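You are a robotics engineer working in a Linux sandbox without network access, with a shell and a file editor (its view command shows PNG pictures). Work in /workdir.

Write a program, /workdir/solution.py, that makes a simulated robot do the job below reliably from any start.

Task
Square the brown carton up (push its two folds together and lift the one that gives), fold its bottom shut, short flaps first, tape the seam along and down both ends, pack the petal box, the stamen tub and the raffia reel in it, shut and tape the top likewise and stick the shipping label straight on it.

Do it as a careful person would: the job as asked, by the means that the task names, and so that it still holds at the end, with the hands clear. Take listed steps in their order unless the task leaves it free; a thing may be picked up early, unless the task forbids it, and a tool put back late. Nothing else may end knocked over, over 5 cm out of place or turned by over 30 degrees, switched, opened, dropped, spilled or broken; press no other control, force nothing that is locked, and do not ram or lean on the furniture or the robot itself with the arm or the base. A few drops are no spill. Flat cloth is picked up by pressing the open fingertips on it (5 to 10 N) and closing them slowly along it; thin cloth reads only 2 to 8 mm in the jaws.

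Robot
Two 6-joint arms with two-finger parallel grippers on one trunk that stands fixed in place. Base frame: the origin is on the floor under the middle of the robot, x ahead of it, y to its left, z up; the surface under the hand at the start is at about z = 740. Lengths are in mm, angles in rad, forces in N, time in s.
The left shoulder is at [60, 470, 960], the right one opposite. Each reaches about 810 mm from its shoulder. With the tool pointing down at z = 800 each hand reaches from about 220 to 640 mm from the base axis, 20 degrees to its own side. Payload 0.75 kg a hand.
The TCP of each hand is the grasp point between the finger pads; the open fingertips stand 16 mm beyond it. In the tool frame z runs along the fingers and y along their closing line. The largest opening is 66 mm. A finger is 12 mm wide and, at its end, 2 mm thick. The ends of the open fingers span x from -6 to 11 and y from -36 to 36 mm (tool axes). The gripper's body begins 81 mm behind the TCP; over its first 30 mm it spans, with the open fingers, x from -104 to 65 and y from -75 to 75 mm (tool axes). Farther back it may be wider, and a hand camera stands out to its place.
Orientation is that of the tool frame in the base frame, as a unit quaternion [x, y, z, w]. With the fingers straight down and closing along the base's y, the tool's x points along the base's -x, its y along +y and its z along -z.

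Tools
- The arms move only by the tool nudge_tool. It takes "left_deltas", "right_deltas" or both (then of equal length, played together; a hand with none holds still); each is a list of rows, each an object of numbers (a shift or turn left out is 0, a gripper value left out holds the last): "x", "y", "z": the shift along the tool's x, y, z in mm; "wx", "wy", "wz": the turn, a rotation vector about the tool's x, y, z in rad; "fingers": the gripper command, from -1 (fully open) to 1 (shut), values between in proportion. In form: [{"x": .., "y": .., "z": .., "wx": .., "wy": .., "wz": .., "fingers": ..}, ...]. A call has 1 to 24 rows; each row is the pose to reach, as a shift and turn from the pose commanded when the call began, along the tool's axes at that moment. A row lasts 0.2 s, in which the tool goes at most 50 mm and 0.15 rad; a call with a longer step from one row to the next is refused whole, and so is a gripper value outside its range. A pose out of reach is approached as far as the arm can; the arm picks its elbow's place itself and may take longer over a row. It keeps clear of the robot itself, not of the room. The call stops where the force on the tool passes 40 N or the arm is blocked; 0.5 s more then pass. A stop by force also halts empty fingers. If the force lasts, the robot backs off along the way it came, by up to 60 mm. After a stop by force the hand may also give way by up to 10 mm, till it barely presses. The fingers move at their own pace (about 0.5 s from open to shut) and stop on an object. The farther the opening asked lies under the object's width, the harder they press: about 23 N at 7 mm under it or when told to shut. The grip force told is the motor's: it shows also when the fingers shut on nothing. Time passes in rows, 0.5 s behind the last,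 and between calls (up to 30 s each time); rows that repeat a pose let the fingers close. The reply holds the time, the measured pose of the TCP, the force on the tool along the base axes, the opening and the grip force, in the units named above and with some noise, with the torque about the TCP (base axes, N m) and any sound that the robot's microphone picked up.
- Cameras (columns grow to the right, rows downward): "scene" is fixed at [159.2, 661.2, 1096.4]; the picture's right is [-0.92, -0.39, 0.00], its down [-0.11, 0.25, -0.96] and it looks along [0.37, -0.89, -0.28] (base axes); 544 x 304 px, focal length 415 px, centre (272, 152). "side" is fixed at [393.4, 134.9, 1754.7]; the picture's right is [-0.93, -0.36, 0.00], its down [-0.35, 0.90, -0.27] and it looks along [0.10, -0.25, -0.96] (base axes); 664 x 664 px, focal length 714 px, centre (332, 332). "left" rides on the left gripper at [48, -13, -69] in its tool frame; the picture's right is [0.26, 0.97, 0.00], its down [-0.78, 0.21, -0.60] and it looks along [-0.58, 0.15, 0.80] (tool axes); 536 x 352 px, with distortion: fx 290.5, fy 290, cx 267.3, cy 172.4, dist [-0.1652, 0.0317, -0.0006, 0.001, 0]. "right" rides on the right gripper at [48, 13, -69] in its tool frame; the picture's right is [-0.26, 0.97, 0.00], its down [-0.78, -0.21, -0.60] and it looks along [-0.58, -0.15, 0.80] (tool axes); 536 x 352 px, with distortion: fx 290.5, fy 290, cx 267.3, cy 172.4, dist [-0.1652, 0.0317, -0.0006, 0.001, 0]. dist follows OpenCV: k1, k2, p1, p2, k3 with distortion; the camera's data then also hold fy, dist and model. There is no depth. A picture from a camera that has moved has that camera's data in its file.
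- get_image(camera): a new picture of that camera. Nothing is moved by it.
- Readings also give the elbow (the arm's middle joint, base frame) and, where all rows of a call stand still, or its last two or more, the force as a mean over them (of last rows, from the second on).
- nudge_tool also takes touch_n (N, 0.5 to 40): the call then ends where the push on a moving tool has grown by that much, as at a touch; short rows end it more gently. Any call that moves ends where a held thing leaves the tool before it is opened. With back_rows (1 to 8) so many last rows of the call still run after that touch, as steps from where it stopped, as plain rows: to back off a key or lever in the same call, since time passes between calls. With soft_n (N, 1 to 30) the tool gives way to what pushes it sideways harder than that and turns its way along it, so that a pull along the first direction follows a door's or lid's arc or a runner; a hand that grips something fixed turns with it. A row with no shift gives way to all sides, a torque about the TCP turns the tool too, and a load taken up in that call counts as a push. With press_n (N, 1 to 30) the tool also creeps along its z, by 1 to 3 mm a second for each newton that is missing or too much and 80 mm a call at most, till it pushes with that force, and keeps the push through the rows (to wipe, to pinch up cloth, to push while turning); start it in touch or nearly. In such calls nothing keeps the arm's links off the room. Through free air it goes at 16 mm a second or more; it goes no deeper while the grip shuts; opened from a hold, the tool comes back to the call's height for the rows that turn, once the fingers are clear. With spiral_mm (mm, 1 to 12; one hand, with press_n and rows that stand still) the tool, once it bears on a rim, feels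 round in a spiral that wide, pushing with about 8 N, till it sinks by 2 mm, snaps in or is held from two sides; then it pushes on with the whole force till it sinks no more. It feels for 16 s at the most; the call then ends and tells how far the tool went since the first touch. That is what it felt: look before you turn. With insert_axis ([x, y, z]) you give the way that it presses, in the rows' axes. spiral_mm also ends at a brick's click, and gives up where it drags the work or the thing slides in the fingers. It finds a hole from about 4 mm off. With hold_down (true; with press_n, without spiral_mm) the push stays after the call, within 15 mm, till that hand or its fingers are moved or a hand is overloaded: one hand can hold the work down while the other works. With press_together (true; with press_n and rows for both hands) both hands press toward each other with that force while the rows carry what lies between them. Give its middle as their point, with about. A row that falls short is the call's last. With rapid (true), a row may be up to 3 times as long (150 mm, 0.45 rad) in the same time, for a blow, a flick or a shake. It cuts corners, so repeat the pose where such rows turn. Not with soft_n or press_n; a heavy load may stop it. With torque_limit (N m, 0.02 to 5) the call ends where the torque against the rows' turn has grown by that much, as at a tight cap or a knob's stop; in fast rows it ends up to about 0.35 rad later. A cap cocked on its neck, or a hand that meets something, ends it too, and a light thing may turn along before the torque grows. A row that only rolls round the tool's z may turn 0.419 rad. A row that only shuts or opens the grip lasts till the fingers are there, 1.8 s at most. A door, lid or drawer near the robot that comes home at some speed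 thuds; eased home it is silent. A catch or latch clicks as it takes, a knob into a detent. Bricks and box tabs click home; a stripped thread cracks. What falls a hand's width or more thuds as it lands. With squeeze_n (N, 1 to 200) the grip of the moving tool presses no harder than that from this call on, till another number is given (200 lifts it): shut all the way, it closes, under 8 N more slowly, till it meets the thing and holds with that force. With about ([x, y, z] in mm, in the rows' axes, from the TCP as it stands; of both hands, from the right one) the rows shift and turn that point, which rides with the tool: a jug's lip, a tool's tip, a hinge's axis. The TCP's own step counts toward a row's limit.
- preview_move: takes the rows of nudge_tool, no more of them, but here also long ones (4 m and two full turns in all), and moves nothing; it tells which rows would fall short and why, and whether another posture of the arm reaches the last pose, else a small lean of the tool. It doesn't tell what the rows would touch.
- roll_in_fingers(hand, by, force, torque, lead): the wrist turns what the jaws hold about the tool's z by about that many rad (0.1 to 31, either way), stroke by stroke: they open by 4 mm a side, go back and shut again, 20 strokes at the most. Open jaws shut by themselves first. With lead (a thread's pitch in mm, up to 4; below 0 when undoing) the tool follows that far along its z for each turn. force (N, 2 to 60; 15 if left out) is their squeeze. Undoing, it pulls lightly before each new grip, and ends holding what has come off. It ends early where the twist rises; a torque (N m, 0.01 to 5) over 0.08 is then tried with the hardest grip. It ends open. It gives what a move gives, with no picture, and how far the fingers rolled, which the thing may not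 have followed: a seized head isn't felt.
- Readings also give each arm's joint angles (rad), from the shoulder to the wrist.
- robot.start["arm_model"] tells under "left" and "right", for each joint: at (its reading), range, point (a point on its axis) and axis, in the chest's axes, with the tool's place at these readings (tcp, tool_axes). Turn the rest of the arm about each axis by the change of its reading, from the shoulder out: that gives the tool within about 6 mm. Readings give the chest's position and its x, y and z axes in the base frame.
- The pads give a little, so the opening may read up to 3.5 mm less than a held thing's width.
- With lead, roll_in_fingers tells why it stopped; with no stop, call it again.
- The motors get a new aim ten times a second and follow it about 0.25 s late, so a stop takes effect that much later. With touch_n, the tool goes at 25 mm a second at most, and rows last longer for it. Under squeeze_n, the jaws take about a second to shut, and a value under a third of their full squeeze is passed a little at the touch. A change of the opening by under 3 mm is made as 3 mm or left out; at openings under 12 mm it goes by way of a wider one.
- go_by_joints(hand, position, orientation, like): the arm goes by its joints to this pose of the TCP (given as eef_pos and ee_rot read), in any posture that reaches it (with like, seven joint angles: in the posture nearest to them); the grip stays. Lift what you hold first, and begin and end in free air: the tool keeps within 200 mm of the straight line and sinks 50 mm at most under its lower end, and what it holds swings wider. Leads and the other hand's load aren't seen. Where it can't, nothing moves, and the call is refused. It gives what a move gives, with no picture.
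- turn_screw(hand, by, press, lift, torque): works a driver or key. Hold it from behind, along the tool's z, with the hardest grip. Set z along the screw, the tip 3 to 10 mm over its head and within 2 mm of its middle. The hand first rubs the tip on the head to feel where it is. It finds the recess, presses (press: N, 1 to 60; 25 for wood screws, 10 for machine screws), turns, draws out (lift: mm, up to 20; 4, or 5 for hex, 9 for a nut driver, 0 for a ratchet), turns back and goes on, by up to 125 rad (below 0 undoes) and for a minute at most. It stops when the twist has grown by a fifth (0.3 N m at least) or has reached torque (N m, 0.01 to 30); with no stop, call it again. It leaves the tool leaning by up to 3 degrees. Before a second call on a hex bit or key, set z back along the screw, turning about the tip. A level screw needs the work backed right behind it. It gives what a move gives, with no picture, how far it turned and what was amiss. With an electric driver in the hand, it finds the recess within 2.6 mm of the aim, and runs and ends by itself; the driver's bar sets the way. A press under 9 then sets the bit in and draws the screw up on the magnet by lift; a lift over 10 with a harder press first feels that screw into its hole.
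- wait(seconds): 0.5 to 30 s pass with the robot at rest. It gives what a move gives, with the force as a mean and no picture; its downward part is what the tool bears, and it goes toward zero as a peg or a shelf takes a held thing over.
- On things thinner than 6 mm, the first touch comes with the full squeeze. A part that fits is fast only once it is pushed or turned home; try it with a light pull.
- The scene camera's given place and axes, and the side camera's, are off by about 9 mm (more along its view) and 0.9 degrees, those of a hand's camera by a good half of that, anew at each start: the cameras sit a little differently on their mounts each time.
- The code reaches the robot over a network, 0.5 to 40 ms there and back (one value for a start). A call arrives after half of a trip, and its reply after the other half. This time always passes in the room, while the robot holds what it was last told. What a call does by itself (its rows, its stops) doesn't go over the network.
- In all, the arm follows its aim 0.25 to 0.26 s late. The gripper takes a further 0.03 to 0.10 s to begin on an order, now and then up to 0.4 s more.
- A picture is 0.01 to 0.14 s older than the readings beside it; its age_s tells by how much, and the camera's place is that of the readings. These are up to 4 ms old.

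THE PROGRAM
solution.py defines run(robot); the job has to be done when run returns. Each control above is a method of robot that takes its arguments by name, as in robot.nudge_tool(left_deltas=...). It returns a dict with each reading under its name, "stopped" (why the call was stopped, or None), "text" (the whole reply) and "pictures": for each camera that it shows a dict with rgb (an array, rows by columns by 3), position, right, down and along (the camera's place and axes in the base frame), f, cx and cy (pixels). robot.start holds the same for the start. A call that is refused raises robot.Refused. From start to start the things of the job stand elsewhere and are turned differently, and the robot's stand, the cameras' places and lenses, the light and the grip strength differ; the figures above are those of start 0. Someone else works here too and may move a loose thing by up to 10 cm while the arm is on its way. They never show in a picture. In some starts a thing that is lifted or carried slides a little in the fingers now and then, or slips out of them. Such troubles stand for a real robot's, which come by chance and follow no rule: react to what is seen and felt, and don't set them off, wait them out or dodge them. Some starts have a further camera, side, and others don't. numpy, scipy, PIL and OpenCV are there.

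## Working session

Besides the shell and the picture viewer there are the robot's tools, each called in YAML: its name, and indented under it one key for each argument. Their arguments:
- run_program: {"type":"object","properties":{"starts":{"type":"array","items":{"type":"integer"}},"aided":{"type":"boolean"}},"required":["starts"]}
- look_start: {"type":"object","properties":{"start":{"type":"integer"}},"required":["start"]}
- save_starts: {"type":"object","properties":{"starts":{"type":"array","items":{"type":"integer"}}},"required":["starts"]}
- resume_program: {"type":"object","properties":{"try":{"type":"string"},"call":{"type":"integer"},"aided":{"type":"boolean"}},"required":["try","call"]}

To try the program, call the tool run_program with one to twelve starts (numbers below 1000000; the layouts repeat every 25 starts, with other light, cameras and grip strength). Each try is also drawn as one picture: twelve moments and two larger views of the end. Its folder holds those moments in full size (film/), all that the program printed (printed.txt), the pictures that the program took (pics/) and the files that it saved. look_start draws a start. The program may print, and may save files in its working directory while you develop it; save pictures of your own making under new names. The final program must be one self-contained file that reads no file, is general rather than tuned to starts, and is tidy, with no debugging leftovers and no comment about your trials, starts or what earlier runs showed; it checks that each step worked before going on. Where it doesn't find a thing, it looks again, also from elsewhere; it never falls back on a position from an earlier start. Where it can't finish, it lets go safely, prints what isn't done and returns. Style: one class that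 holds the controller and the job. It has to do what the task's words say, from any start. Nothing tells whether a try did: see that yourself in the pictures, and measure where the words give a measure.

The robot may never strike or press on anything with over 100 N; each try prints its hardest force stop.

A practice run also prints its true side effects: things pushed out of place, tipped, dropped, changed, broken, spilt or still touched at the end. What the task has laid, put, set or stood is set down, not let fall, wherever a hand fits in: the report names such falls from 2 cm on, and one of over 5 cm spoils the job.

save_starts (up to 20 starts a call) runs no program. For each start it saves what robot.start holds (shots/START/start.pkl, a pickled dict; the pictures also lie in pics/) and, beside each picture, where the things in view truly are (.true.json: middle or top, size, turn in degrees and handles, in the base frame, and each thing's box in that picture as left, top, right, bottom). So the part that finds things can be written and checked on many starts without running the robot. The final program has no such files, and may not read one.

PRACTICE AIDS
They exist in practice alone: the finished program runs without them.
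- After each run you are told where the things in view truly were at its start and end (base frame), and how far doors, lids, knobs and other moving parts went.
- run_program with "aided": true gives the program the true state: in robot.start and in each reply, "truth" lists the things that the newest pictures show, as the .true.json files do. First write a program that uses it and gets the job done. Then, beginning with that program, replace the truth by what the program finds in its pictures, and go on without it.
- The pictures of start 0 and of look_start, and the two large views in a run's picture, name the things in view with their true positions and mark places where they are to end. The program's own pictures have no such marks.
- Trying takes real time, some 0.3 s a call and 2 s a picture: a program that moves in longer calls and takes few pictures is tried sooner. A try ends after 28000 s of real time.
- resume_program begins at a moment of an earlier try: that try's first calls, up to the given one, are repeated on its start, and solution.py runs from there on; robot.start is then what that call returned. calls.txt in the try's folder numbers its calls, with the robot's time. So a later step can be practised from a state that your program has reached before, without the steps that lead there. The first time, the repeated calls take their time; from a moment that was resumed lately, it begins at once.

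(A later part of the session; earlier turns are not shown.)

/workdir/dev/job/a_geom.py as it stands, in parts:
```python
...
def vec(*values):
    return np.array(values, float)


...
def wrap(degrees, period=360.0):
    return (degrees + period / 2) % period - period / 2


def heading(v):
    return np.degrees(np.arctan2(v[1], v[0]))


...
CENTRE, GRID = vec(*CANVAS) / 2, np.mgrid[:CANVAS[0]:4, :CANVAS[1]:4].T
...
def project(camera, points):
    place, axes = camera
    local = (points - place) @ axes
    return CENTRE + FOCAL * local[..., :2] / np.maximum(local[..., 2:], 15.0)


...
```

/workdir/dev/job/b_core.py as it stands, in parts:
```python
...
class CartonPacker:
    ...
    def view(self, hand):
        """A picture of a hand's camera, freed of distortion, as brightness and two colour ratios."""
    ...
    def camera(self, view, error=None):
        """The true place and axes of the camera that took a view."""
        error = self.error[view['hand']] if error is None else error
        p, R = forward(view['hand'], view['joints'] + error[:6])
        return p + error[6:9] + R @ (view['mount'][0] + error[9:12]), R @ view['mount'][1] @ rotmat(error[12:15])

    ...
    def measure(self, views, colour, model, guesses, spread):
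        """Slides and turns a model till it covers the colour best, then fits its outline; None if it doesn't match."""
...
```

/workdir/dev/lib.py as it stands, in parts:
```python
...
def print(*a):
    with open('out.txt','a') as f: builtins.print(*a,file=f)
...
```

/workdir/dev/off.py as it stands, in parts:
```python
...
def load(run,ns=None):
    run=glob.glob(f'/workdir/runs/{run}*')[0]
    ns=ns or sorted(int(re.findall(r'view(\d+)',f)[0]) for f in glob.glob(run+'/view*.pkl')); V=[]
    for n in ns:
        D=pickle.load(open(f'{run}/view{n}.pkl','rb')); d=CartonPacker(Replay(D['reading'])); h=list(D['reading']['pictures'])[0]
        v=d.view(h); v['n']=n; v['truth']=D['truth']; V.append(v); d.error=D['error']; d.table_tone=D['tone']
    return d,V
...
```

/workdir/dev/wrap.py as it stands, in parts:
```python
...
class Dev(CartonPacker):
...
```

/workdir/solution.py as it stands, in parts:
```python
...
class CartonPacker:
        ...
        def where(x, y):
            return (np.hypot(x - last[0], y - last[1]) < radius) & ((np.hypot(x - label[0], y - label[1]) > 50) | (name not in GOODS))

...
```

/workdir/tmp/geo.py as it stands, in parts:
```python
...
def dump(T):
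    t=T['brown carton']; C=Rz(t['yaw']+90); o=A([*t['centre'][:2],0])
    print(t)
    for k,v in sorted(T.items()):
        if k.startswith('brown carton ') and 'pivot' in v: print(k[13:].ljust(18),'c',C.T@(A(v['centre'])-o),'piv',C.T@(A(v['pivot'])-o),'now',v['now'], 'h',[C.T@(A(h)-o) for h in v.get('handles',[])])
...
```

View /workdir/tmp/a.png

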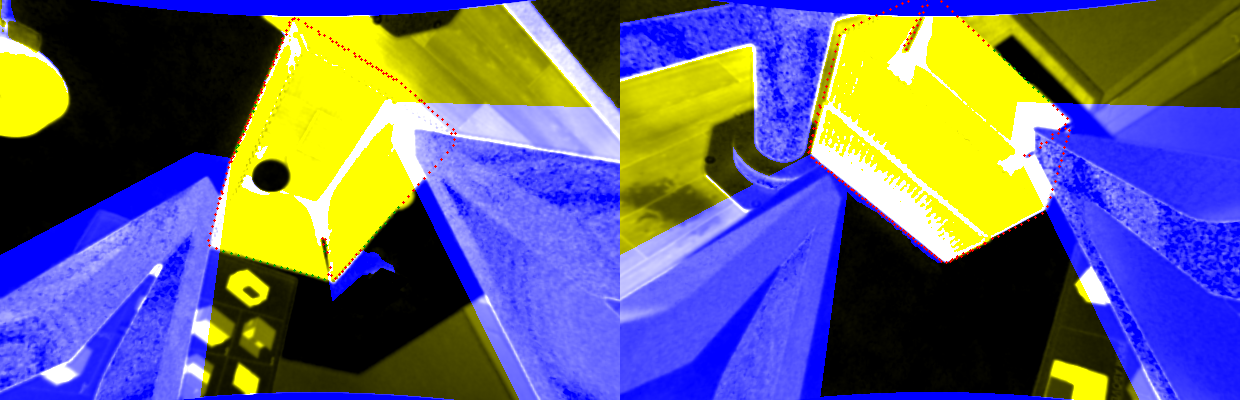

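```bash
cd /workdir; cat > tmp/bench_box.py <<'E'
exec(open('/workdir/dev/off.py').read())
from multiprocessing import Pool
log=lambda *a:None
def state(run,n):
    d=Dev.__new__(Dev); d.__dict__.update(pickle.load(open(f'/workdir/runs/{run}/state{n}.pkl','rb'))); return d
def cases(run):
    ns=sorted(int(re.findall(r'view(\d+)',f)[0]) for f in glob.glob(f'/workdir/runs/{run}/view*.pkl'))
    out=[]
    for n in ns:
        if n+3 in ns:
            d=state(run,n+3)
            if d.box is None: continue
            _,V=load(run,[n,n+3]); mid=vec(*d.box[:2],d.rim-30)
            if V[0]['hand']==V[1]['hand'] and all(np.linalg.norm(project(d.camera(v),mid)-CENTRE-(0,-51))<8 for v in V): out.append((run,n))
    return out
def truth_box(v,n):
    T=v['truth']; W=[T.get('brown carton'+k) for k in ('',' back wall',' left wall',' right wall')]
    if any(w is None for w in W): return None
    if min(w['n'] for w in W)<n-1: return None
    c=np.array([w['centre'][:2] for w in W],float); return np.r_[c.mean(0),heading(c[1]-c[0]),heading(c[3]-c[2])]
def one(case):
    run,n=case; d=state(run,n+3); _,V=load(run,[n,n+3]); t=truth_box(V[1],n); res=[]
    for variant in VARIANTS:
        last=[]
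        globals()['log']=lambda *a:last.append(a)
        variant(d,V); _,_,x,doubt,h,m=last[-1]
        e=np.r_[x[:2]-t[:2],wrap(x[2]-t[3],180),wrap(x[2]+x[3]-t[2],180)] if t is not None else np.full(4,np.nan)
        res.append(np.r_[e,h,m])
    return run,n,V[0]['hand'],d.rim,np.array(res)
def variant(th,tight=False):
    def f(d,V):
        d.clear=lambda view,colour: view['free']*(view['light']>th)
        d.measure(V,'card',d.box_solids,d.box,np.r_[25,25,8,1 if tight and (d.rim<900 or d.box[4]>85) else 10,np.where(d.box[4:]>85,0.5,12)])
    return f
VARIANTS=[variant(30),variant(18),variant(8),variant(8,True)]
if __name__=='__main__':
    with Pool(8) as P:
        C=sum(P.map(cases,['122_start101','122_start103','122_start107','122_start123','121_start6']),[])
        R=P.map(one,C)
    pickle.dump(R,open('/workdir/tmp/bb.pkl','wb'))
    for run,n,h,rim,r in R: print(run[-3:],n,h[0],round(rim),' | '.join(f'{x[0]:4.0f}{x[1]:4.0f}{x[2]:5.1f}{x[3]:5.1f}{x[4]:4.0f}{x[5]:4.0f}' for x in r))
E
nproc; time python3 tmp/bench_box.py
```

```text
2
101 164 l 927   -3  -0  0.3 -0.6 164  30 |   -3  -0  0.3 -0.5 196  25 |   -3  -0  0.3 -0.5 202  29 |   -3  -0  0.3 -0.5 202  29
101 190 l 927   -2   0 -0.3 -0.6 132  20 |   -2   0 -0.3 -0.5 144  27 |   -3   0 -0.3 -0.5 163  38 |   -3   0 -0.3 -0.5 163  38
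101 204 l 927   -4  -4 -0.0  0.8 157  47 |   -4  -4 -0.1  0.9 179  44 |   -4  -4 -0.0  0.9 183  47 |   -4  -4 -0.0  0.9 183  47
101 234 l 927   -3  -1 -0.2  0.2 178  39 |   -3  -1 -0.2  0.2 182  43 |   -3  -1 -0.2  0.2 183  49 |   -3  -1 -0.2  0.2 183  49
101 311 r 927   -4   2 -0.2 -0.1 163  32 |   -4   3 -0.3 -0.1 179  15 |   -4   3 -0.2 -0.1 188  19 |   -4   2 -0.3 -0.0 188  23
101 385 r 927   -4   4  0.3 -0.2 217  35 |   -4   4  0.3 -0.2 253  23 |   -3   4  0.3 -0.2 250  26 |   -3   4  0.2 -0.1 249  28
101 407 r 927   -3   2  0.1  0.6 142  48 |   -3   3  0.1  0.4 184  11 |   -3   3  0.1  0.4 194  12 |   -3   3  0.2  0.4 190  13
101 425 r 927   -4   3 -0.3 -0.1 165  34 |   -4   3 -0.6 -0.1 190  11 |   -4   3 -0.7 -0.1 200  16 |   -4   3 -0.7 -0.2 200  18
101 533 r 927   -3   3 -0.1  0.3 162  38 |   -3   4 -0.1  0.2 187  15 |   -3   4 -0.2  0.2 190  17 |   -3   4 -0.2  0.1 192  18
101 553 r 927   -4   3 -0.4 -0.7 155  36 |   -4   4 -0.4 -0.6 173  23 |   -4   4 -0.4 -0.6 183  23 |   -4   4 -0.4 -0.6 180  21
101 613 r 843   -4   2 -0.1  0.0 105  65 |   -4   3 -0.0  0.1 146  36 |   -4   3  0.1  0.2 187   6 |   -4   3  0.1  0.2 186   5
101 701 r 843   -3   3 -0.1 -0.0 111  62 |   -4   3  0.1  0.0 160  24 |   -4   4  0.0  0.1 181   5 |   -4   4  0.0  0.1 181   6
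101 776 r 843   -3   3  0.0  0.1 118  58 |   -4   3  0.0 -0.1 164  15 |   -4   3 -0.0  0.0 185   7 |   -4   4 -0.0  0.0 184   7
101 812 r 843   -3   2 -0.0  0.2 111  60 |   -3   2  0.0  0.1 141  37 |   -3   3  0.0  0.2 181   8 |   -3   3  0.0  0.2 182   8
101 823 l 843   -3   0 -0.3  0.1 141  40 |   -3   1 -0.3  0.1 145  47 |   -3   1 -0.2  0.0 178  57 |   -3   1 -0.1  0.0 177  54
101 851 l 843   -3   1 -0.5 -0.5 149  25 |   -3   1 -0.5 -0.5 149  26 |   -3   1 -0.6 -0.4 181  31 |   -3   2 -0.5 -0.8 183  33
101 935 r 843   -4   1 -0.2  0.2 156  86 |   -4   2 -0.4  0.2 217  32 |   -4   3 -0.2  0.1 247  13 |   -4   3 -0.1  0.0 245  13
101 1014 r 843   -4   2 -0.2 -0.2 242  76 |   -3   3 -0.2 -0.3 277  38 |   -3   3 -0.2 -0.2 299  31 |   -3   3 -0.2 -0.2 299  31
101 1035 r 843   -4   2 -0.1  0.3 150  97 |   -3   3 -0.4  0.3 222  32 |   -3   3 -0.3  0.3 252  11 |   -3   3 -0.3  0.2 251  12
101 1053 r 843   -4   2 -0.3  0.3 186  62 |   -4   2 -0.5  0.3 248  16 |   -4   3 -0.4  0.2 259   1 |   -4   3 -0.5  0.2 266   1
101 1120 r 843   -4   2 -0.2  0.3 193  75 |   -3   2 -0.3  0.4 230  43 |   -3   3 -0.2  0.3 251   8 |   -3   3 -0.2  0.3 251   8
103 235 l 927   -9  -1  0.4 -0.7 123  33 |   -8  -2  0.4 -0.7 144  38 |   -8  -1  0.3 -0.7 161  39 |   -8  -1  0.3 -0.7 161  39
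103 261 l 927   -9  -1 -0.6 -0.8 100  25 |   -8  -1 -0.5 -0.8 102  32 |   -9  -1 -0.6 -0.8 107  36 |   -9  -1 -0.6 -0.8 107  36
103 277 l 927   -9  -4  0.4  0.4 121  60 |  -10  -5  1.0  0.2 132  53 |  -10  -5  0.8  0.3 136  59 |  -10  -5  0.8  0.3 136  59
103 305 l 927  -10  -1 -0.7 -1.1 136  40 |  -10  -1 -0.6 -1.1 147  33 |  -10  -1 -0.4 -1.1 146  43 |  -10  -1 -0.4 -1.1 146  43
103 387 r 927  -10  -1  0.8 -0.1 129  27 |  -10  -1  0.8 -0.1 142  19 |  -10  -1  0.8 -0.2 153  22 |  -10  -1  0.7 -0.0 151  24
103 462 r 927  -10   0 -0.4 -0.3 164  36 |  -10   0 -0.4 -0.2 175  34 |  -10   0 -0.4 -0.2 180  35 |  -10   0 -0.4 -0.3 182  36
103 484 r 927   -9   0  0.3  1.0 132  21 |   -9   1  0.5  1.2 154   7 |   -9   1  0.7  0.9 169   8 |   -9   1  0.7  0.9 169   9
103 502 r 927  -10   1 -0.6 -0.9 133  24 |  -10   2 -0.3 -0.9 158   9 |  -10   2 -0.3 -1.0 178   7 |  -10   2 -0.6 -0.9 169   8
103 568 r 927   -9   1 -0.3 -0.7 125  41 |  -10   1 -0.3 -0.8 144  21 |   -9   1 -0.2 -0.9 158  19 |   -9   1 -0.2 -0.9 163  17
103 588 r 927  -11  -1  1.1 -0.9 116  44 |  -11   1 -0.1 -1.1 128  35 |  -11   1 -0.1 -1.0 143  21 |  -11   1 -0.1 -0.8 146  25
103 693 r 843  -12  -2  0.8  0.1  69  68 |  -11  -1  0.4 -0.6 105  34 |   -9   0  1.0 -0.1 155   2 |  -13   0  0.5  1.3 146   4
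103 779 r 843  -11  -2  0.2  0.5  44  80 |  -12  -1 -0.1 -0.0  96  45 |   -9   1  0.7 -0.2 152   9 |  -10   1  0.7 -0.1 147  11
103 803 r 843  -12   0 -0.9  0.4  74  68 |  -11  -1 -0.1 -0.1 103  44 |  -10   1  0.9  0.1 143  10 |  -10   1  0.8  0.0 144  10
103 871 r 843  -12  -2  0.9  0.4  66  75 |  -11  -1  0.2 -0.5 107  36 |  -10   1  1.0  0.2 151   7 |  -12   1  0.7  1.0 147   8
103 908 r 843  -10  -0 -0.3  0.2  75  61 |  -10  -1  0.3 -0.6 113  38 |   -9   1  0.8 -0.1 152   6 |  -10   1  0.8  0.0 151   6
103 919 l 843  -11  -0 -0.3 -1.0 104  37 |  -10  -0 -0.3 -1.0 115  41 |  -11   0 -0.3 -1.1 130  63 |   -9  -0 -0.4 -0.2 130  64
103 947 l 843   -9   0 -0.4 -0.2 124  18 |   -9   0 -0.4 -0.2 132  28 |   -9   0 -0.2 -0.2 145  35 |   -9   0 -0.2 -0.2 145  35
103 1031 r 843  -10  -1 -0.3  0.3 185  21 |   -9  -0 -0.6  0.2 204   2 |  -10  -0 -0.6 -0.0 207   4 |  -10  -0 -0.6 -0.1 208   4
103 1114 r 843   -9  -0 -0.1  0.2 212  57 |   -9  -0 -0.1  0.2 239  30 |   -9  -0 -0.1  0.2 245  30 |   -9  -0 -0.1  0.2 246  29
103 1139 r 843   -9  -0  0.5  0.7 127  83 |   -9   0  0.2  0.4 206   8 |   -9   0  0.3  0.3 220   4 |   -9   0  0.2  0.5 218   4
103 1157 r 843  -10  -1 -0.0 -0.3 135  74 |  -10  -1 -0.0 -0.4 188  22 |  -10  -0  0.3 -0.4 206   5 |  -10  -0  0.2 -0.3 207   4
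103 1224 r 843  -10  -1 -0.1 -0.0 124  88 |  -10  -0 -0.1 -0.4 174  34 |   -9   0  0.1 -0.3 210   9 |   -9   0  0.1 -0.2 210   9
107 224 l 927   -3   4  0.1 -0.8 193  29 |   -3   4  0.3 -0.7 216  25 |   -3   4  0.3 -0.7 223  31 |   -3   4  0.3 -0.7 223  31
107 250 l 927   -2   3 -0.8 -0.9 152  23 |   -2   3 -0.9 -1.0 170  32 |   -2   3 -0.9 -1.0 178  40 |   -2   3 -0.9 -1.0 178  40
107 265 l 927   -4   2 -0.6 -0.1 203  28 |   -4   2 -0.7 -0.1 218  20 |   -4   2 -0.7 -0.2 222  24 |   -4   2 -0.7 -0.2 222  24
107 293 l 927   -4   2 -0.6 -0.3 190  23 |   -4   2 -0.6 -0.3 200  24 |   -4   2 -0.6 -0.3 201  28 |   -4   2 -0.6 -0.3 201  28
107 368 r 927   -5   6 -0.8 -0.2 170  17 |   -5   6 -0.6 -0.2 184  11 |   -5   6 -0.5 -0.2 197  17 |   -5   6 -0.5 -0.2 197  18
107 443 r 927   -4   6 -0.4 -0.5 227  36 |   -4   6 -0.5 -0.5 230  39 |   -4   6 -0.5 -0.5 233  41 |   -4   6 -0.5 -0.3 234  40
107 465 r 927   -4   6 -0.2  0.4 183  14 |   -4   6 -0.2  0.3 187  14 |   -4   6 -0.1  0.4 190   9 |   -4   6 -0.1  0.3 192  11
107 483 r 927   -5   6 -1.0 -0.4 184  12 |   -5   7 -0.9 -0.5 201   8 |   -5   7 -0.9 -0.5 210   8 |   -5   7 -0.9 -0.5 207  10
107 582 r 927   -5   6 -0.8  0.1 164  36 |   -5   6 -0.7  0.0 182  26 |   -4   7 -0.7 -0.2 203  14 |   -4   6 -0.9 -0.1 199  20
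107 602 r 927   -5   4  0.7 -0.7 133  55 |   -5   8 -0.8 -1.0 154  38 |   -5   8 -0.9 -1.0 156  40 |   -5   8 -1.1 -0.9 153  43
107 705 r 843   -4   5 -0.1 -0.8 128  46 |   -4   6  0.4 -0.5 169  10 |   -4   6  0.4 -0.6 173  13 |   -6   6  0.3  0.5 170  17
107 787 r 843   -4   5 -0.3 -0.7 116  49 |   -4   6  0.3 -0.3 170  12 |   -4   6  0.3 -0.2 180  15 |   -4   6  0.4 -0.3 176  19
107 863 r 843   -4   5 -0.2 -0.7 121  47 |   -4   6  0.4 -0.4 161  10 |   -4   6  0.4 -0.4 173  11 |   -5   6  0.3 -0.3 171  12
107 903 r 843   -4   5 -0.2 -0.8 117  46 |   -4   6  0.3 -0.5 172   4 |   -4   6  0.4 -0.3 170  13 |   -4   6  0.4 -0.4 175  10
107 914 l 843  nan nan  nan  nan 157  33 |  nan nan  nan  nan 162  32 |  nan nan  nan  nan 172  53 |  nan nan  nan  nan 172  55
107 944 l 843   -4   4 -0.6 -0.5 162  13 |   -4   4 -0.6 -0.5 163  15 |   -4   5 -0.6 -0.5 185  31 |   -4   5 -0.6 -0.6 187  31
107 1029 r 843   -4   5 -0.6  0.3 213  26 |   -5   5 -0.6 -0.3 233  21 |   -5   5 -0.3 -0.7 235  36 |   -5   5 -0.3 -0.7 231  35
107 1104 r 843   -4   6 -0.4 -0.2 270  34 |   -4   6 -0.4 -0.1 289  31 |   -4   6 -0.4 -0.1 289  40 |   -4   6 -0.4 -0.1 286  41
107 1126 r 843   -4   5  0.1  0.1 175  62 |   -3   6 -0.3 -0.0 239  16 |   -3   6 -0.3 -0.0 248  17 |   -3   6 -0.3 -0.1 247  19
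107 1143 r 843   -5   5 -0.7  0.2 212  37 |   -5   5 -0.9  0.1 238  14 |   -5   5 -0.9  0.2 240  18 |   -5   5 -0.8  0.0 242  17
107 1211 r 843   -4   4 -0.7  0.3 206  50 |   -4   5 -0.8  0.2 243  17 |   -4   5 -0.7  0.2 246  21 |   -4   5 -0.7  0.2 246  21
123 199 l 927    2   1 -0.3 -0.7 115  54 |    3   1 -0.4 -1.0 149  72 |    3   0 -0.5 -1.3 173  74 |    3   0 -0.5 -1.3 173  74
123 225 l 927    4  -1 -0.6 -0.9 109  42 |    4  -1 -0.6 -0.8 122  22 |    4  -1 -0.6 -0.7 132  33 |    4  -1 -0.6 -0.7 132  33
123 241 l 927    2  -2  0.2 -0.1 124  32 |    2  -2 -0.2 -0.5 143  37 |    2  -2 -0.2 -0.5 155  37 |    2  -2 -0.2 -0.5 155  37
123 269 l 927    2  -1 -0.2 -0.7 124  29 |    2  -0 -0.4 -0.7 142  31 |    2  -0 -0.4 -0.7 146  32 |    2  -0 -0.4 -0.7 146  32
123 343 r 927    3   2 -0.2  0.4 138  31 |    3   3 -0.2  0.2 166  14 |    3   3 -0.1 -0.0 177  15 |    3   3 -0.1  0.1 178  14
123 419 r 927    3   4  0.1 -0.5 212  28 |    3   4  0.1 -0.5 224  22 |    3   4  0.1 -0.5 229  24 |    3   4 -0.0 -0.3 234  28
123 442 r 927    3   2  0.2  1.1 122  48 |    4   3  0.4  1.2 153  23 |    4   4  0.3  1.1 166  15 |    4   4  0.4  0.8 169  14
123 460 r 927    3   4 -0.4 -0.4 153  18 |    3   4 -0.4 -0.4 158  18 |    3   4 -0.4 -0.4 188   7 |    3   4 -0.5 -0.4 186   9
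123 525 r 927    2   3  0.0  0.1 137  36 |    3   4 -0.2 -0.1 160  18 |    3   4 -0.4 -0.1 175  25 |    3   4 -0.4 -0.2 176  26
123 545 r 927    2   1  0.9 -0.9 120  42 |    2   4 -0.4 -1.0 142  19 |    2   4 -0.4 -1.0 146  19 |    2   4 -0.5 -0.8 147  16
123 600 r 843  -12   0  0.1  8.3  86  70 |    2   3  0.6 -0.5 135  14 |    2   4  0.7 -0.5 150   6 |   -0   3  0.5  0.9 142   7
123 682 r 843  -17  -1  0.4 11.9  83  74 |  -16  -0  1.1 12.6 117  48 |  -16  -1  1.1 12.7 123  51 |  -13   0  1.3 10.1 115  58
123 755 r 843  -17  -1  1.2 13.8  79  80 |  -18  -2  0.9 13.7  88  74 |  -17  -1  0.8 13.5 127  43 |  -17  -1  0.9 13.3 128  46
123 789 r 843  -18  -2  1.2 14.3  84  74 |  -18  -2  1.3 13.8 105  67 |  -18  -0  0.7 13.6 133  46 |  -18  -0  0.6 13.5 133  45
123 801 l 843   -1   1 -0.5 -2.1  79  49 |   -1   2 -0.8 -2.2 134  36 |   -1   2 -0.8 -2.1 156  54 |   15  -1 -0.6 12.7 106 100
123 829 l 843    2   1 -0.4 -0.2 109  24 |    2   1 -0.4 -0.0 126  25 |    2   2 -0.6 -0.0 139  43 |    2   2 -0.5 -0.2 142  42
123 910 r 843  nan nan  nan  nan 152  70 |  nan nan  nan  nan 213  11 |  nan nan  nan  nan 222  12 |  nan nan  nan  nan 217  16
123 986 r 843    3   3  0.2 -0.1 210  48 |    3   4  0.2 -0.1 226  52 |    3   4  0.2 -0.1 253  29 |    3   4  0.1  0.0 253  31
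123 1007 r 843    4   3  0.5  1.5 127  77 |    3   3  0.1  1.1 172  35 |    4   4  0.0  0.9 208   2 |    4   4  0.0  0.7 214   3
123 1024 r 843    2   2 -0.2  0.2 128  81 |    2   3 -0.1  0.2 172  39 |    2   3 -0.3  0.2 203  13 |    2   3 -0.4  0.4 209   8
123 1091 r 843    3   2 -0.2  0.6 125  76 |    3   3 -0.5  0.6 180  36 |    3   3 -0.7  0.6 207   8 |    4   3 -0.6  0.8 211   8
rt6 283 l 927   -5  -1 -0.5 -0.7 122  30 |   -5  -1 -0.5 -0.6 141  26 |   -5  -1 -0.4 -0.7 167  26 |   -5  -1 -0.4 -0.7 167  26
rt6 365 r 927   -7   2  0.1 -0.2 149  14 |   -7   2  0.2 -0.4 168   9 |   -7   2  0.4 -0.5 179  14 |   -7   2  0.1 -0.1 176  13
rt6 450 r 927   -6   3 -0.1 -0.0 195  37 |   -6   3 -0.1  0.0 203  32 |   -6   3 -0.1 -0.0 210  35 |   -6   3 -0.1 -0.0 211  34
rt6 471 r 927   -7   2 -0.2  0.4 166  12 |   -7   2 -0.2  0.5 168   8 |   -7   2 -0.3  0.1 181   7 |   -7   2 -0.2  0.1 182   5
rt6 488 r 927   -7   2  0.0 -1.0 167  14 |   -7   2  0.1 -1.0 187   5 |   -7   2  0.0 -1.1 201   9 |   -7   2 -0.3 -0.9 192   6
rt6 568 r 927   -7   2  0.1 -0.0 128  42 |   -7   2  0.2 -0.1 142  42 |   -7   2  0.2 -0.1 143  38 |   -7   2  0.2 -0.1 145  40
rt6 587 r 927   -7   1  1.1 -0.5 108  42 |   -8   4 -0.2 -0.8 129  23 |   -8   4 -0.1 -0.8 144  23 |   -8   4 -0.2 -0.6 142  24
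rt6 683 r 843   -8   1  0.5 -0.2  94  53 |   -8   2  1.0  0.3 130  21 |   -8   3  1.1  0.4 150   8 |  -10   3  0.8  2.0 149   7
rt6 765 r 843   -8   2  0.2 -0.4  98  54 |   -7   3  0.7  0.1 141  11 |   -8   3  0.6  0.1 150   7 |   -7   3  0.6  0.0 151   7
rt6 832 r 843   -8   2  0.3 -0.3  99  52 |   -8   3  0.8  0.3 153   3 |   -8   3  0.4  0.3 145   4 |   -8   3  0.5  0.1 144   4
rt6 863 r 843   -9   2  0.4  0.2  99  57 |   -8   3  0.7  0.1 144  10 |   -8   3  0.7  0.1 151   6 |   -8   3  0.7  0.1 151   6
rt6 874 l 843   -7   1 -0.2 -0.8 111  25 |   -6   1 -0.2 -0.6 136  28 |   -6   2 -0.3 -0.6 150  33 |   -6   2 -0.3 -0.7 149  30
rt6 956 r 843  nan nan  nan  nan 174  27 |  nan nan  nan  nan 207   2 |  nan nan  nan  nan 216   3 |  nan nan  nan  nan 219   2
rt6 1041 r 843   -7   2 -0.0  0.1 221  46 |   -7   3 -0.0 -0.0 253  28 |   -7   3 -0.0  0.1 275  29 |   -7   3 -0.0  0.0 274  28
rt6 1061 r 843   -6   3 -0.1  0.5 221  22 |   -6   3 -0.1  0.3 229  12 |   -6   3 -0.1  0.2 245   9 |   -6   3 -0.1  0.2 245   9
rt6 1077 r 843   -6   2 -0.0  0.2 172  29 |   -7   3 -0.2 -0.1 203   0 |   -6   3 -0.2 -0.2 218   1 |   -6   3 -0.1  0.1 219   1
rt6 1154 r 843   -6   3 -0.2  0.1 161  36 |   -7   3 -0.5 -0.2 189   8 |   -6   3 -0.4 -0.4 207   9 |   -6   3 -0.4 -0.2 208   7
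real	0m33.019s
user	1m0.466s
sys	0m3.610s
```

```bash
cd /workdir; for s in 101 103 107 123; do grep -B12 '== \(6\|11\) fold_shut' runs/122_start$s/out.txt | grep '^\[' | awk 'NR%6==0 || NR%6==5' | tail -8 | cut -c1-170; done; grep -B22 '== 6 fold_shut' runs/122_start101/out.txt | cut -c1-170
```

```text
[287] l p=356,-48,932 e=-1,-2,1 F=0,0,12 r p=456,-127,947 e=0,-3,-2 F=3,1,11 w 89 B 90 -1 90 90 T -0 ? 0 1 (446,-63,876 159 90)
[293] l p=356,-47,932 e=-1,-1,1 F=-1,5,14 r p=350,-204,1007 e=-1,0,2 F=-7,-9,0 w 89 B 90 16 90 90 T -0 2 ? 1 (446,-62,876 159 90)
[303] l p=338,-107,947 e=0,-1,3 F=-2,9,11 r p=365,-160,948 e=-2,0,3 F=0,-2,18 w 89 B 90 90 90 90 T 1 1 ? 1 (447,-61,876 159 90)
[306] l p=338,-109,944 e=-1,-1,4 F=-2,6,16 r p=364,-159,1097 e=0,0,0 F=1,0,-4 w 89 B 90 90 90 90 T 1 1 ? 1 (447,-61,876 159 90)
[911] l p=351,-41,848 e=0,0,2 F=-3,6,15 r p=450,-125,863 e=1,-4,-1 F=0,0,16 w 89 B 90 90 90 ? T 1 90 90 90 (379,-219,792 158 90)
[917] l p=350,-42,847 e=-1,-1,1 F=-3,6,17 r p=341,-200,920 e=-1,-2,-1 F=-6,-10,2 w 89 B 90 90 90 ? T 14 90 90 90 (379,-219,792 158 90)
[927] l p=333,-99,862 e=2,2,2 F=0,9,14 r p=359,-156,864 e=0,0,4 F=-2,-7,19 w 89 B 90 90 90 ? T 90 90 90 90 (379,-219,792 158 90)
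[930] l p=333,-102,860 e=0,0,4 F=-1,5,21 r p=358,-154,1010 e=0,0,0 F=0,0,-5 w 89 B 90 90 90 ? T 90 90 90 90 (379,-219,792 158 90)
[360] l p=387,-45,932 e=-3,-4,2 F=1,-1,13 r p=488,-126,948 e=1,-5,0 F=4,2,2 w 90 B 90 1 90 90 T 0 ? 0 -0 (481,-57,876 157 90)
[369] l p=387,-44,932 e=-3,-3,2 F=-1,5,16 r p=381,-199,1005 e=0,-1,0 F=-6,-8,1 w 90 B 90 19 90 90 T 1 1 ? -0 (481,-57,876 157 90)
[379] l p=371,-101,947 e=1,-1,3 F=0,9,11 r p=398,-157,947 e=1,-2,3 F=3,-3,18 w 90 B 90 90 90 90 T 2 -0 ? -0 (482,-56,876 157 90)
[382] l p=368,-104,945 e=-3,-2,4 F=0,5,18 r p=394,-153,1094 e=0,0,0 F=0,1,-4 w 90 B 90 90 90 90 T 2 -0 ? -0 (482,-55,876 157 90)
[1005] l p=385,-41,848 e=-3,-2,2 F=-4,9,17 r p=484,-124,862 e=-1,-4,-2 F=-4,-3,15 w 90 B 90 90 90 ? T -0 90 90 90 (417,-212,792 156 90)
[1013] l p=385,-41,848 e=-3,-2,2 F=-4,8,17 r p=378,-198,922 e=1,-2,1 F=-7,-8,2 w 90 B 90 90 90 ? T 14 90 90 90 (417,-213,792 156 90)
[1023] l p=368,-98,862 e=1,1,2 F=0,8,14 r p=397,-154,864 e=3,-1,4 F=2,0,14 w 90 B 90 90 90 ? T 90 90 90 90 (417,-213,792 156 90)
[1026] l p=366,-102,860 e=-2,-2,4 F=-1,3,21 r p=394,-152,1012 e=0,0,0 F=0,0,-4 w 90 B 90 90 90 ? T 90 90 90 90 (417,-213,792 156 90)
[344] l p=358,-45,932 e=-2,-3,2 F=-1,-1,14 r p=458,-122,948 e=-1,-1,0 F=0,2,6 w 90 B 90 0 90 90 T -1 ? 0 -0 (450,-63,876 158 90)
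[350] l p=358,-45,932 e=-2,-3,2 F=-1,5,17 r p=351,-200,1005 e=-1,0,0 F=-6,-9,1 w 90 B 90 19 90 90 T -1 2 ? -0 (450,-63,876 158 90)
[360] l p=338,-104,947 e=-2,-2,3 F=-1,8,12 r p=367,-155,948 e=-2,1,3 F=1,-1,19 w 90 B 90 90 90 90 T 1 1 ? -0 (451,-61,876 158 90)
[363] l p=338,-106,945 e=-3,-2,4 F=-2,7,19 r p=365,-152,1096 e=0,0,0 F=0,1,-4 w 89 B 90 90 90 90 T 1 1 ? -0 (451,-61,876 158 90)
[1005] l p=351,-43,849 e=-2,0,2 F=-6,10,17 r p=451,-122,864 e=0,0,0 F=2,2,12 w 89 B 90 90 90 ? T -0 90 90 90 (384,-221,792 158 90)
[1011] l p=351,-43,848 e=-1,0,2 F=-4,10,17 r p=343,-201,922 e=-2,-1,1 F=-6,-8,2 w 89 B 90 90 90 ? T 13 90 90 90 (384,-221,792 158 90)
[1021] l p=334,-102,863 e=1,1,3 F=-1,6,13 r p=362,-156,864 e=1,1,4 F=0,-2,16 w 89 B 90 90 90 ? T 90 90 90 90 (384,-221,792 158 90)
[1024] l p=333,-105,860 e=-1,-1,4 F=-1,9,19 r p=360,-155,1011 e=0,0,0 F=0,1,-5 w 89 B 90 90 90 ? T 90 90 90 90 (384,-221,792 158 90)
[320] l p=356,-46,933 e=-2,-1,2 F=-1,0,15 r p=455,-126,947 e=-2,-2,-1 F=1,1,5 w 90 B 90 0 90 90 T -1 ? 0 -0 (440,-65,876 159 90)
[325] l p=356,-45,931 e=-2,0,1 F=-2,5,17 r p=350,-204,1005 e=-1,-1,0 F=-5,-9,0 w 90 B 90 18 90 90 T -0 2 ? -0 (440,-64,876 159 90)
[335] l p=340,-104,947 e=1,2,3 F=0,8,13 r p=366,-159,948 e=-1,0,3 F=2,0,19 w 89 B 90 90 90 90 T 0 2 ? -0 (441,-63,876 159 90)
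[338] l p=338,-106,944 e=-2,1,4 F=-1,5,20 r p=363,-158,1096 e=0,0,0 F=0,0,-5 w 89 B 90 90 90 90 T 0 2 ? -0 (441,-63,876 159 90)
[887] l p=369,-48,848 e=-2,-1,2 F=-3,10,17 r p=469,-131,863 e=1,-4,-1 F=2,2,17 w 89 B ? 90 90 90 T 1 90 90 90 (392,-224,792 157 90)
[892] l p=369,-49,848 e=-1,-2,2 F=-4,9,16 r p=359,-205,920 e=-2,-1,-1 F=-8,-9,1 w 89 B 90 90 90 90 T 14 90 90 90 (393,-225,792 157 90)
[902] l p=351,-106,863 e=1,1,3 F=-1,8,15 r p=378,-160,864 e=0,1,4 F=-4,-7,17 w 89 B 90 90 90 90 T 90 90 90 90 (393,-225,792 157 90)
[905] l p=350,-109,860 e=-1,-1,3 F=-2,6,19 r p=376,-159,1012 e=0,0,0 F=0,0,-5 w 89 B 90 90 90 90 T 90 90 90 90 (393,-225,792 157 90)
[225] l p=322,-163,980 e=-2,-1,21 F=-2,-1,14 r p=389,-221,989 e=8,-8,-2 F=-1,-8,-6 w=2.7 w 86 B -2 -1 52 48 T ? -0 0 1 (466,-67,878 159 90)
[227] l p=328,-161,952 e=3,2,10 F=-1,1,7 r p=385,-217,988 e=4,-3,-3 F=-5,-6,-4 w=2.4 w 88 B -1 1 52 79 T 2 -1 0 1 (457,-61,877 159 90)
[229] l p=327,-161,931 e=1,2,5 F=1,-3,7 r p=385,-215,988 e=3,-1,-2 F=-5,-4,-4 w=2.4 w 88 B -1 1 52 102 T 1 -0 ? 1 (456,-59,877 159 90)
  seen card [ 417.4 -138.3  -20.4   88.3    2.3   42.5   -4.1   46.9] [ 0.3  0.4  0.3  0.3  0.6  7.3  0.5 11.6] 178 39
[249] l p=368,-30,994 e=2,0,4 F=-1,6,0 w=2.4 r p=479,-178,984 e=-3,3,-2 F=9,4,3 w 88 B 2 1 52 52 T 1 0 0 1 (451,-58,877 160 90)
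[251] l p=367,-30,993 e=1,0,3 F=-2,6,-1 w=2.4 r p=476,-174,975 e=-1,1,4 F=-8,-6,2 w 88 B 2 1 60 52 T ? 0 0 1 (451,-58,877 160 90)
[253] l p=367,-30,993 e=1,0,3 F=-1,4,1 w=2.4 r p=473,-172,955 e=-3,2,1 F=2,2,5 w 88 B 2 1 79 52 T 1 1 0 1 (451,-58,877 160 90)
[255] l p=367,-30,993 e=1,0,3 F=0,4,0 w=2.4 r p=473,-172,940 e=-2,2,2 F=0,2,7 w 88 B 2 -0 94 52 T 1 1 0 ? (451,-58,877 160 90)
[266] l p=344,-75,943 e=9,4,2 F=7,-6,14 r p=473,-174,937 e=-2,0,-2 F=0,-1,4 w 88 B 70 -1 98 92 T ? 1 0 1 (450,-60,876 160 90)
[272] l p=342,-75,943 e=7,3,1 F=5,-5,13 r p=459,-123,968 e=1,-2,-3 F=9,8,7 w 89 B 72 -1 89 92 T -0 ? 0 1 (448,-62,877 159 90)
[274] l p=302,-64,960 e=2,0,-3 F=3,-10,-2 r p=458,-123,969 e=0,-2,-2 F=6,7,5 w 89 B 71 -1 89 88 T -0 ? 0 1 (447,-62,876 159 90)
[276] l p=302,-64,961 e=2,1,-3 F=2,-9,-3 r p=457,-127,951 e=0,-3,-8 F=9,9,6 w 89 B 86 -1 90 90 T -0 ? 0 1 (447,-62,876 159 90)
[278] l p=302,-64,961 e=2,1,-3 F=2,-9,-2 r p=456,-127,946 e=0,-2,-2 F=6,6,16 w 89 B 90 -1 90 90 T -0 ? 0 1 (446,-62,876 159 90)
[285] l p=356,-48,943 e=-1,-2,6 F=-2,8,2 r p=456,-127,947 e=-1,-3,-2 F=3,3,13 w 89 B 90 -1 90 90 T -0 ? 0 1 (446,-63,876 159 90)
[287] l p=356,-48,932 e=-1,-2,1 F=0,0,12 r p=456,-127,947 e=0,-3,-2 F=3,1,11 w 89 B 90 -1 90 90 T -0 ? 0 1 (446,-63,876 159 90)
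[293] l p=356,-47,932 e=-1,-1,1 F=-1,5,14 r p=350,-204,1007 e=-1,0,2 F=-7,-9,0 w 89 B 90 16 90 90 T -0 2 ? 1 (446,-62,876 159 90)
[295] l p=356,-47,931 e=-1,-1,1 F=-3,5,14 r p=360,-180,994 e=1,0,2 F=-4,-8,2 w 89 B 90 39 90 90 T 0 2 ? 1 (446,-62,876 159 90)
[297] l p=356,-47,931 e=-1,-1,1 F=0,2,14 r p=366,-164,975 e=1,1,5 F=-3,-5,6 w 89 B 90 63 90 90 T 0 2 ? 1 (446,-62,876 159 90)
[299] l p=356,-47,931 e=-1,-1,1 F=0,0,12 r p=366,-161,955 e=-1,0,2 F=4,2,9 w 89 B 90 84 90 90 T -0 2 ? 1 (446,-62,876 159 90)
[301] l p=356,-47,931 e=-1,-1,1 F=-2,5,13 r p=366,-161,948 e=-2,-1,3 F=-1,-5,17 w 89 B 90 90 90 90 T 0 1 ? 1 (447,-62,876 159 90)
[303] l p=338,-107,947 e=0,-1,3 F=-2,9,11 r p=365,-160,948 e=-2,0,3 F=0,-2,18 w 89 B 90 90 90 90 T 1 1 ? 1 (447,-61,876 159 90)
[306] l p=338,-109,944 e=-1,-1,4 F=-2,6,16 r p=364,-159,1097 e=0,0,0 F=1,0,-4 w 89 B 90 90 90 90 T 1 1 ? 1 (447,-61,876 159 90)
== 6 fold_shut [306] t=306 w 89 B 90 90 90 90 T 1 1 ? 1 (447,-61,876 159 90) | reel 439,83,765 -80 | tub 459,186,769 -103 | box 318,168,760 165 | label 582,106,815 -65
```

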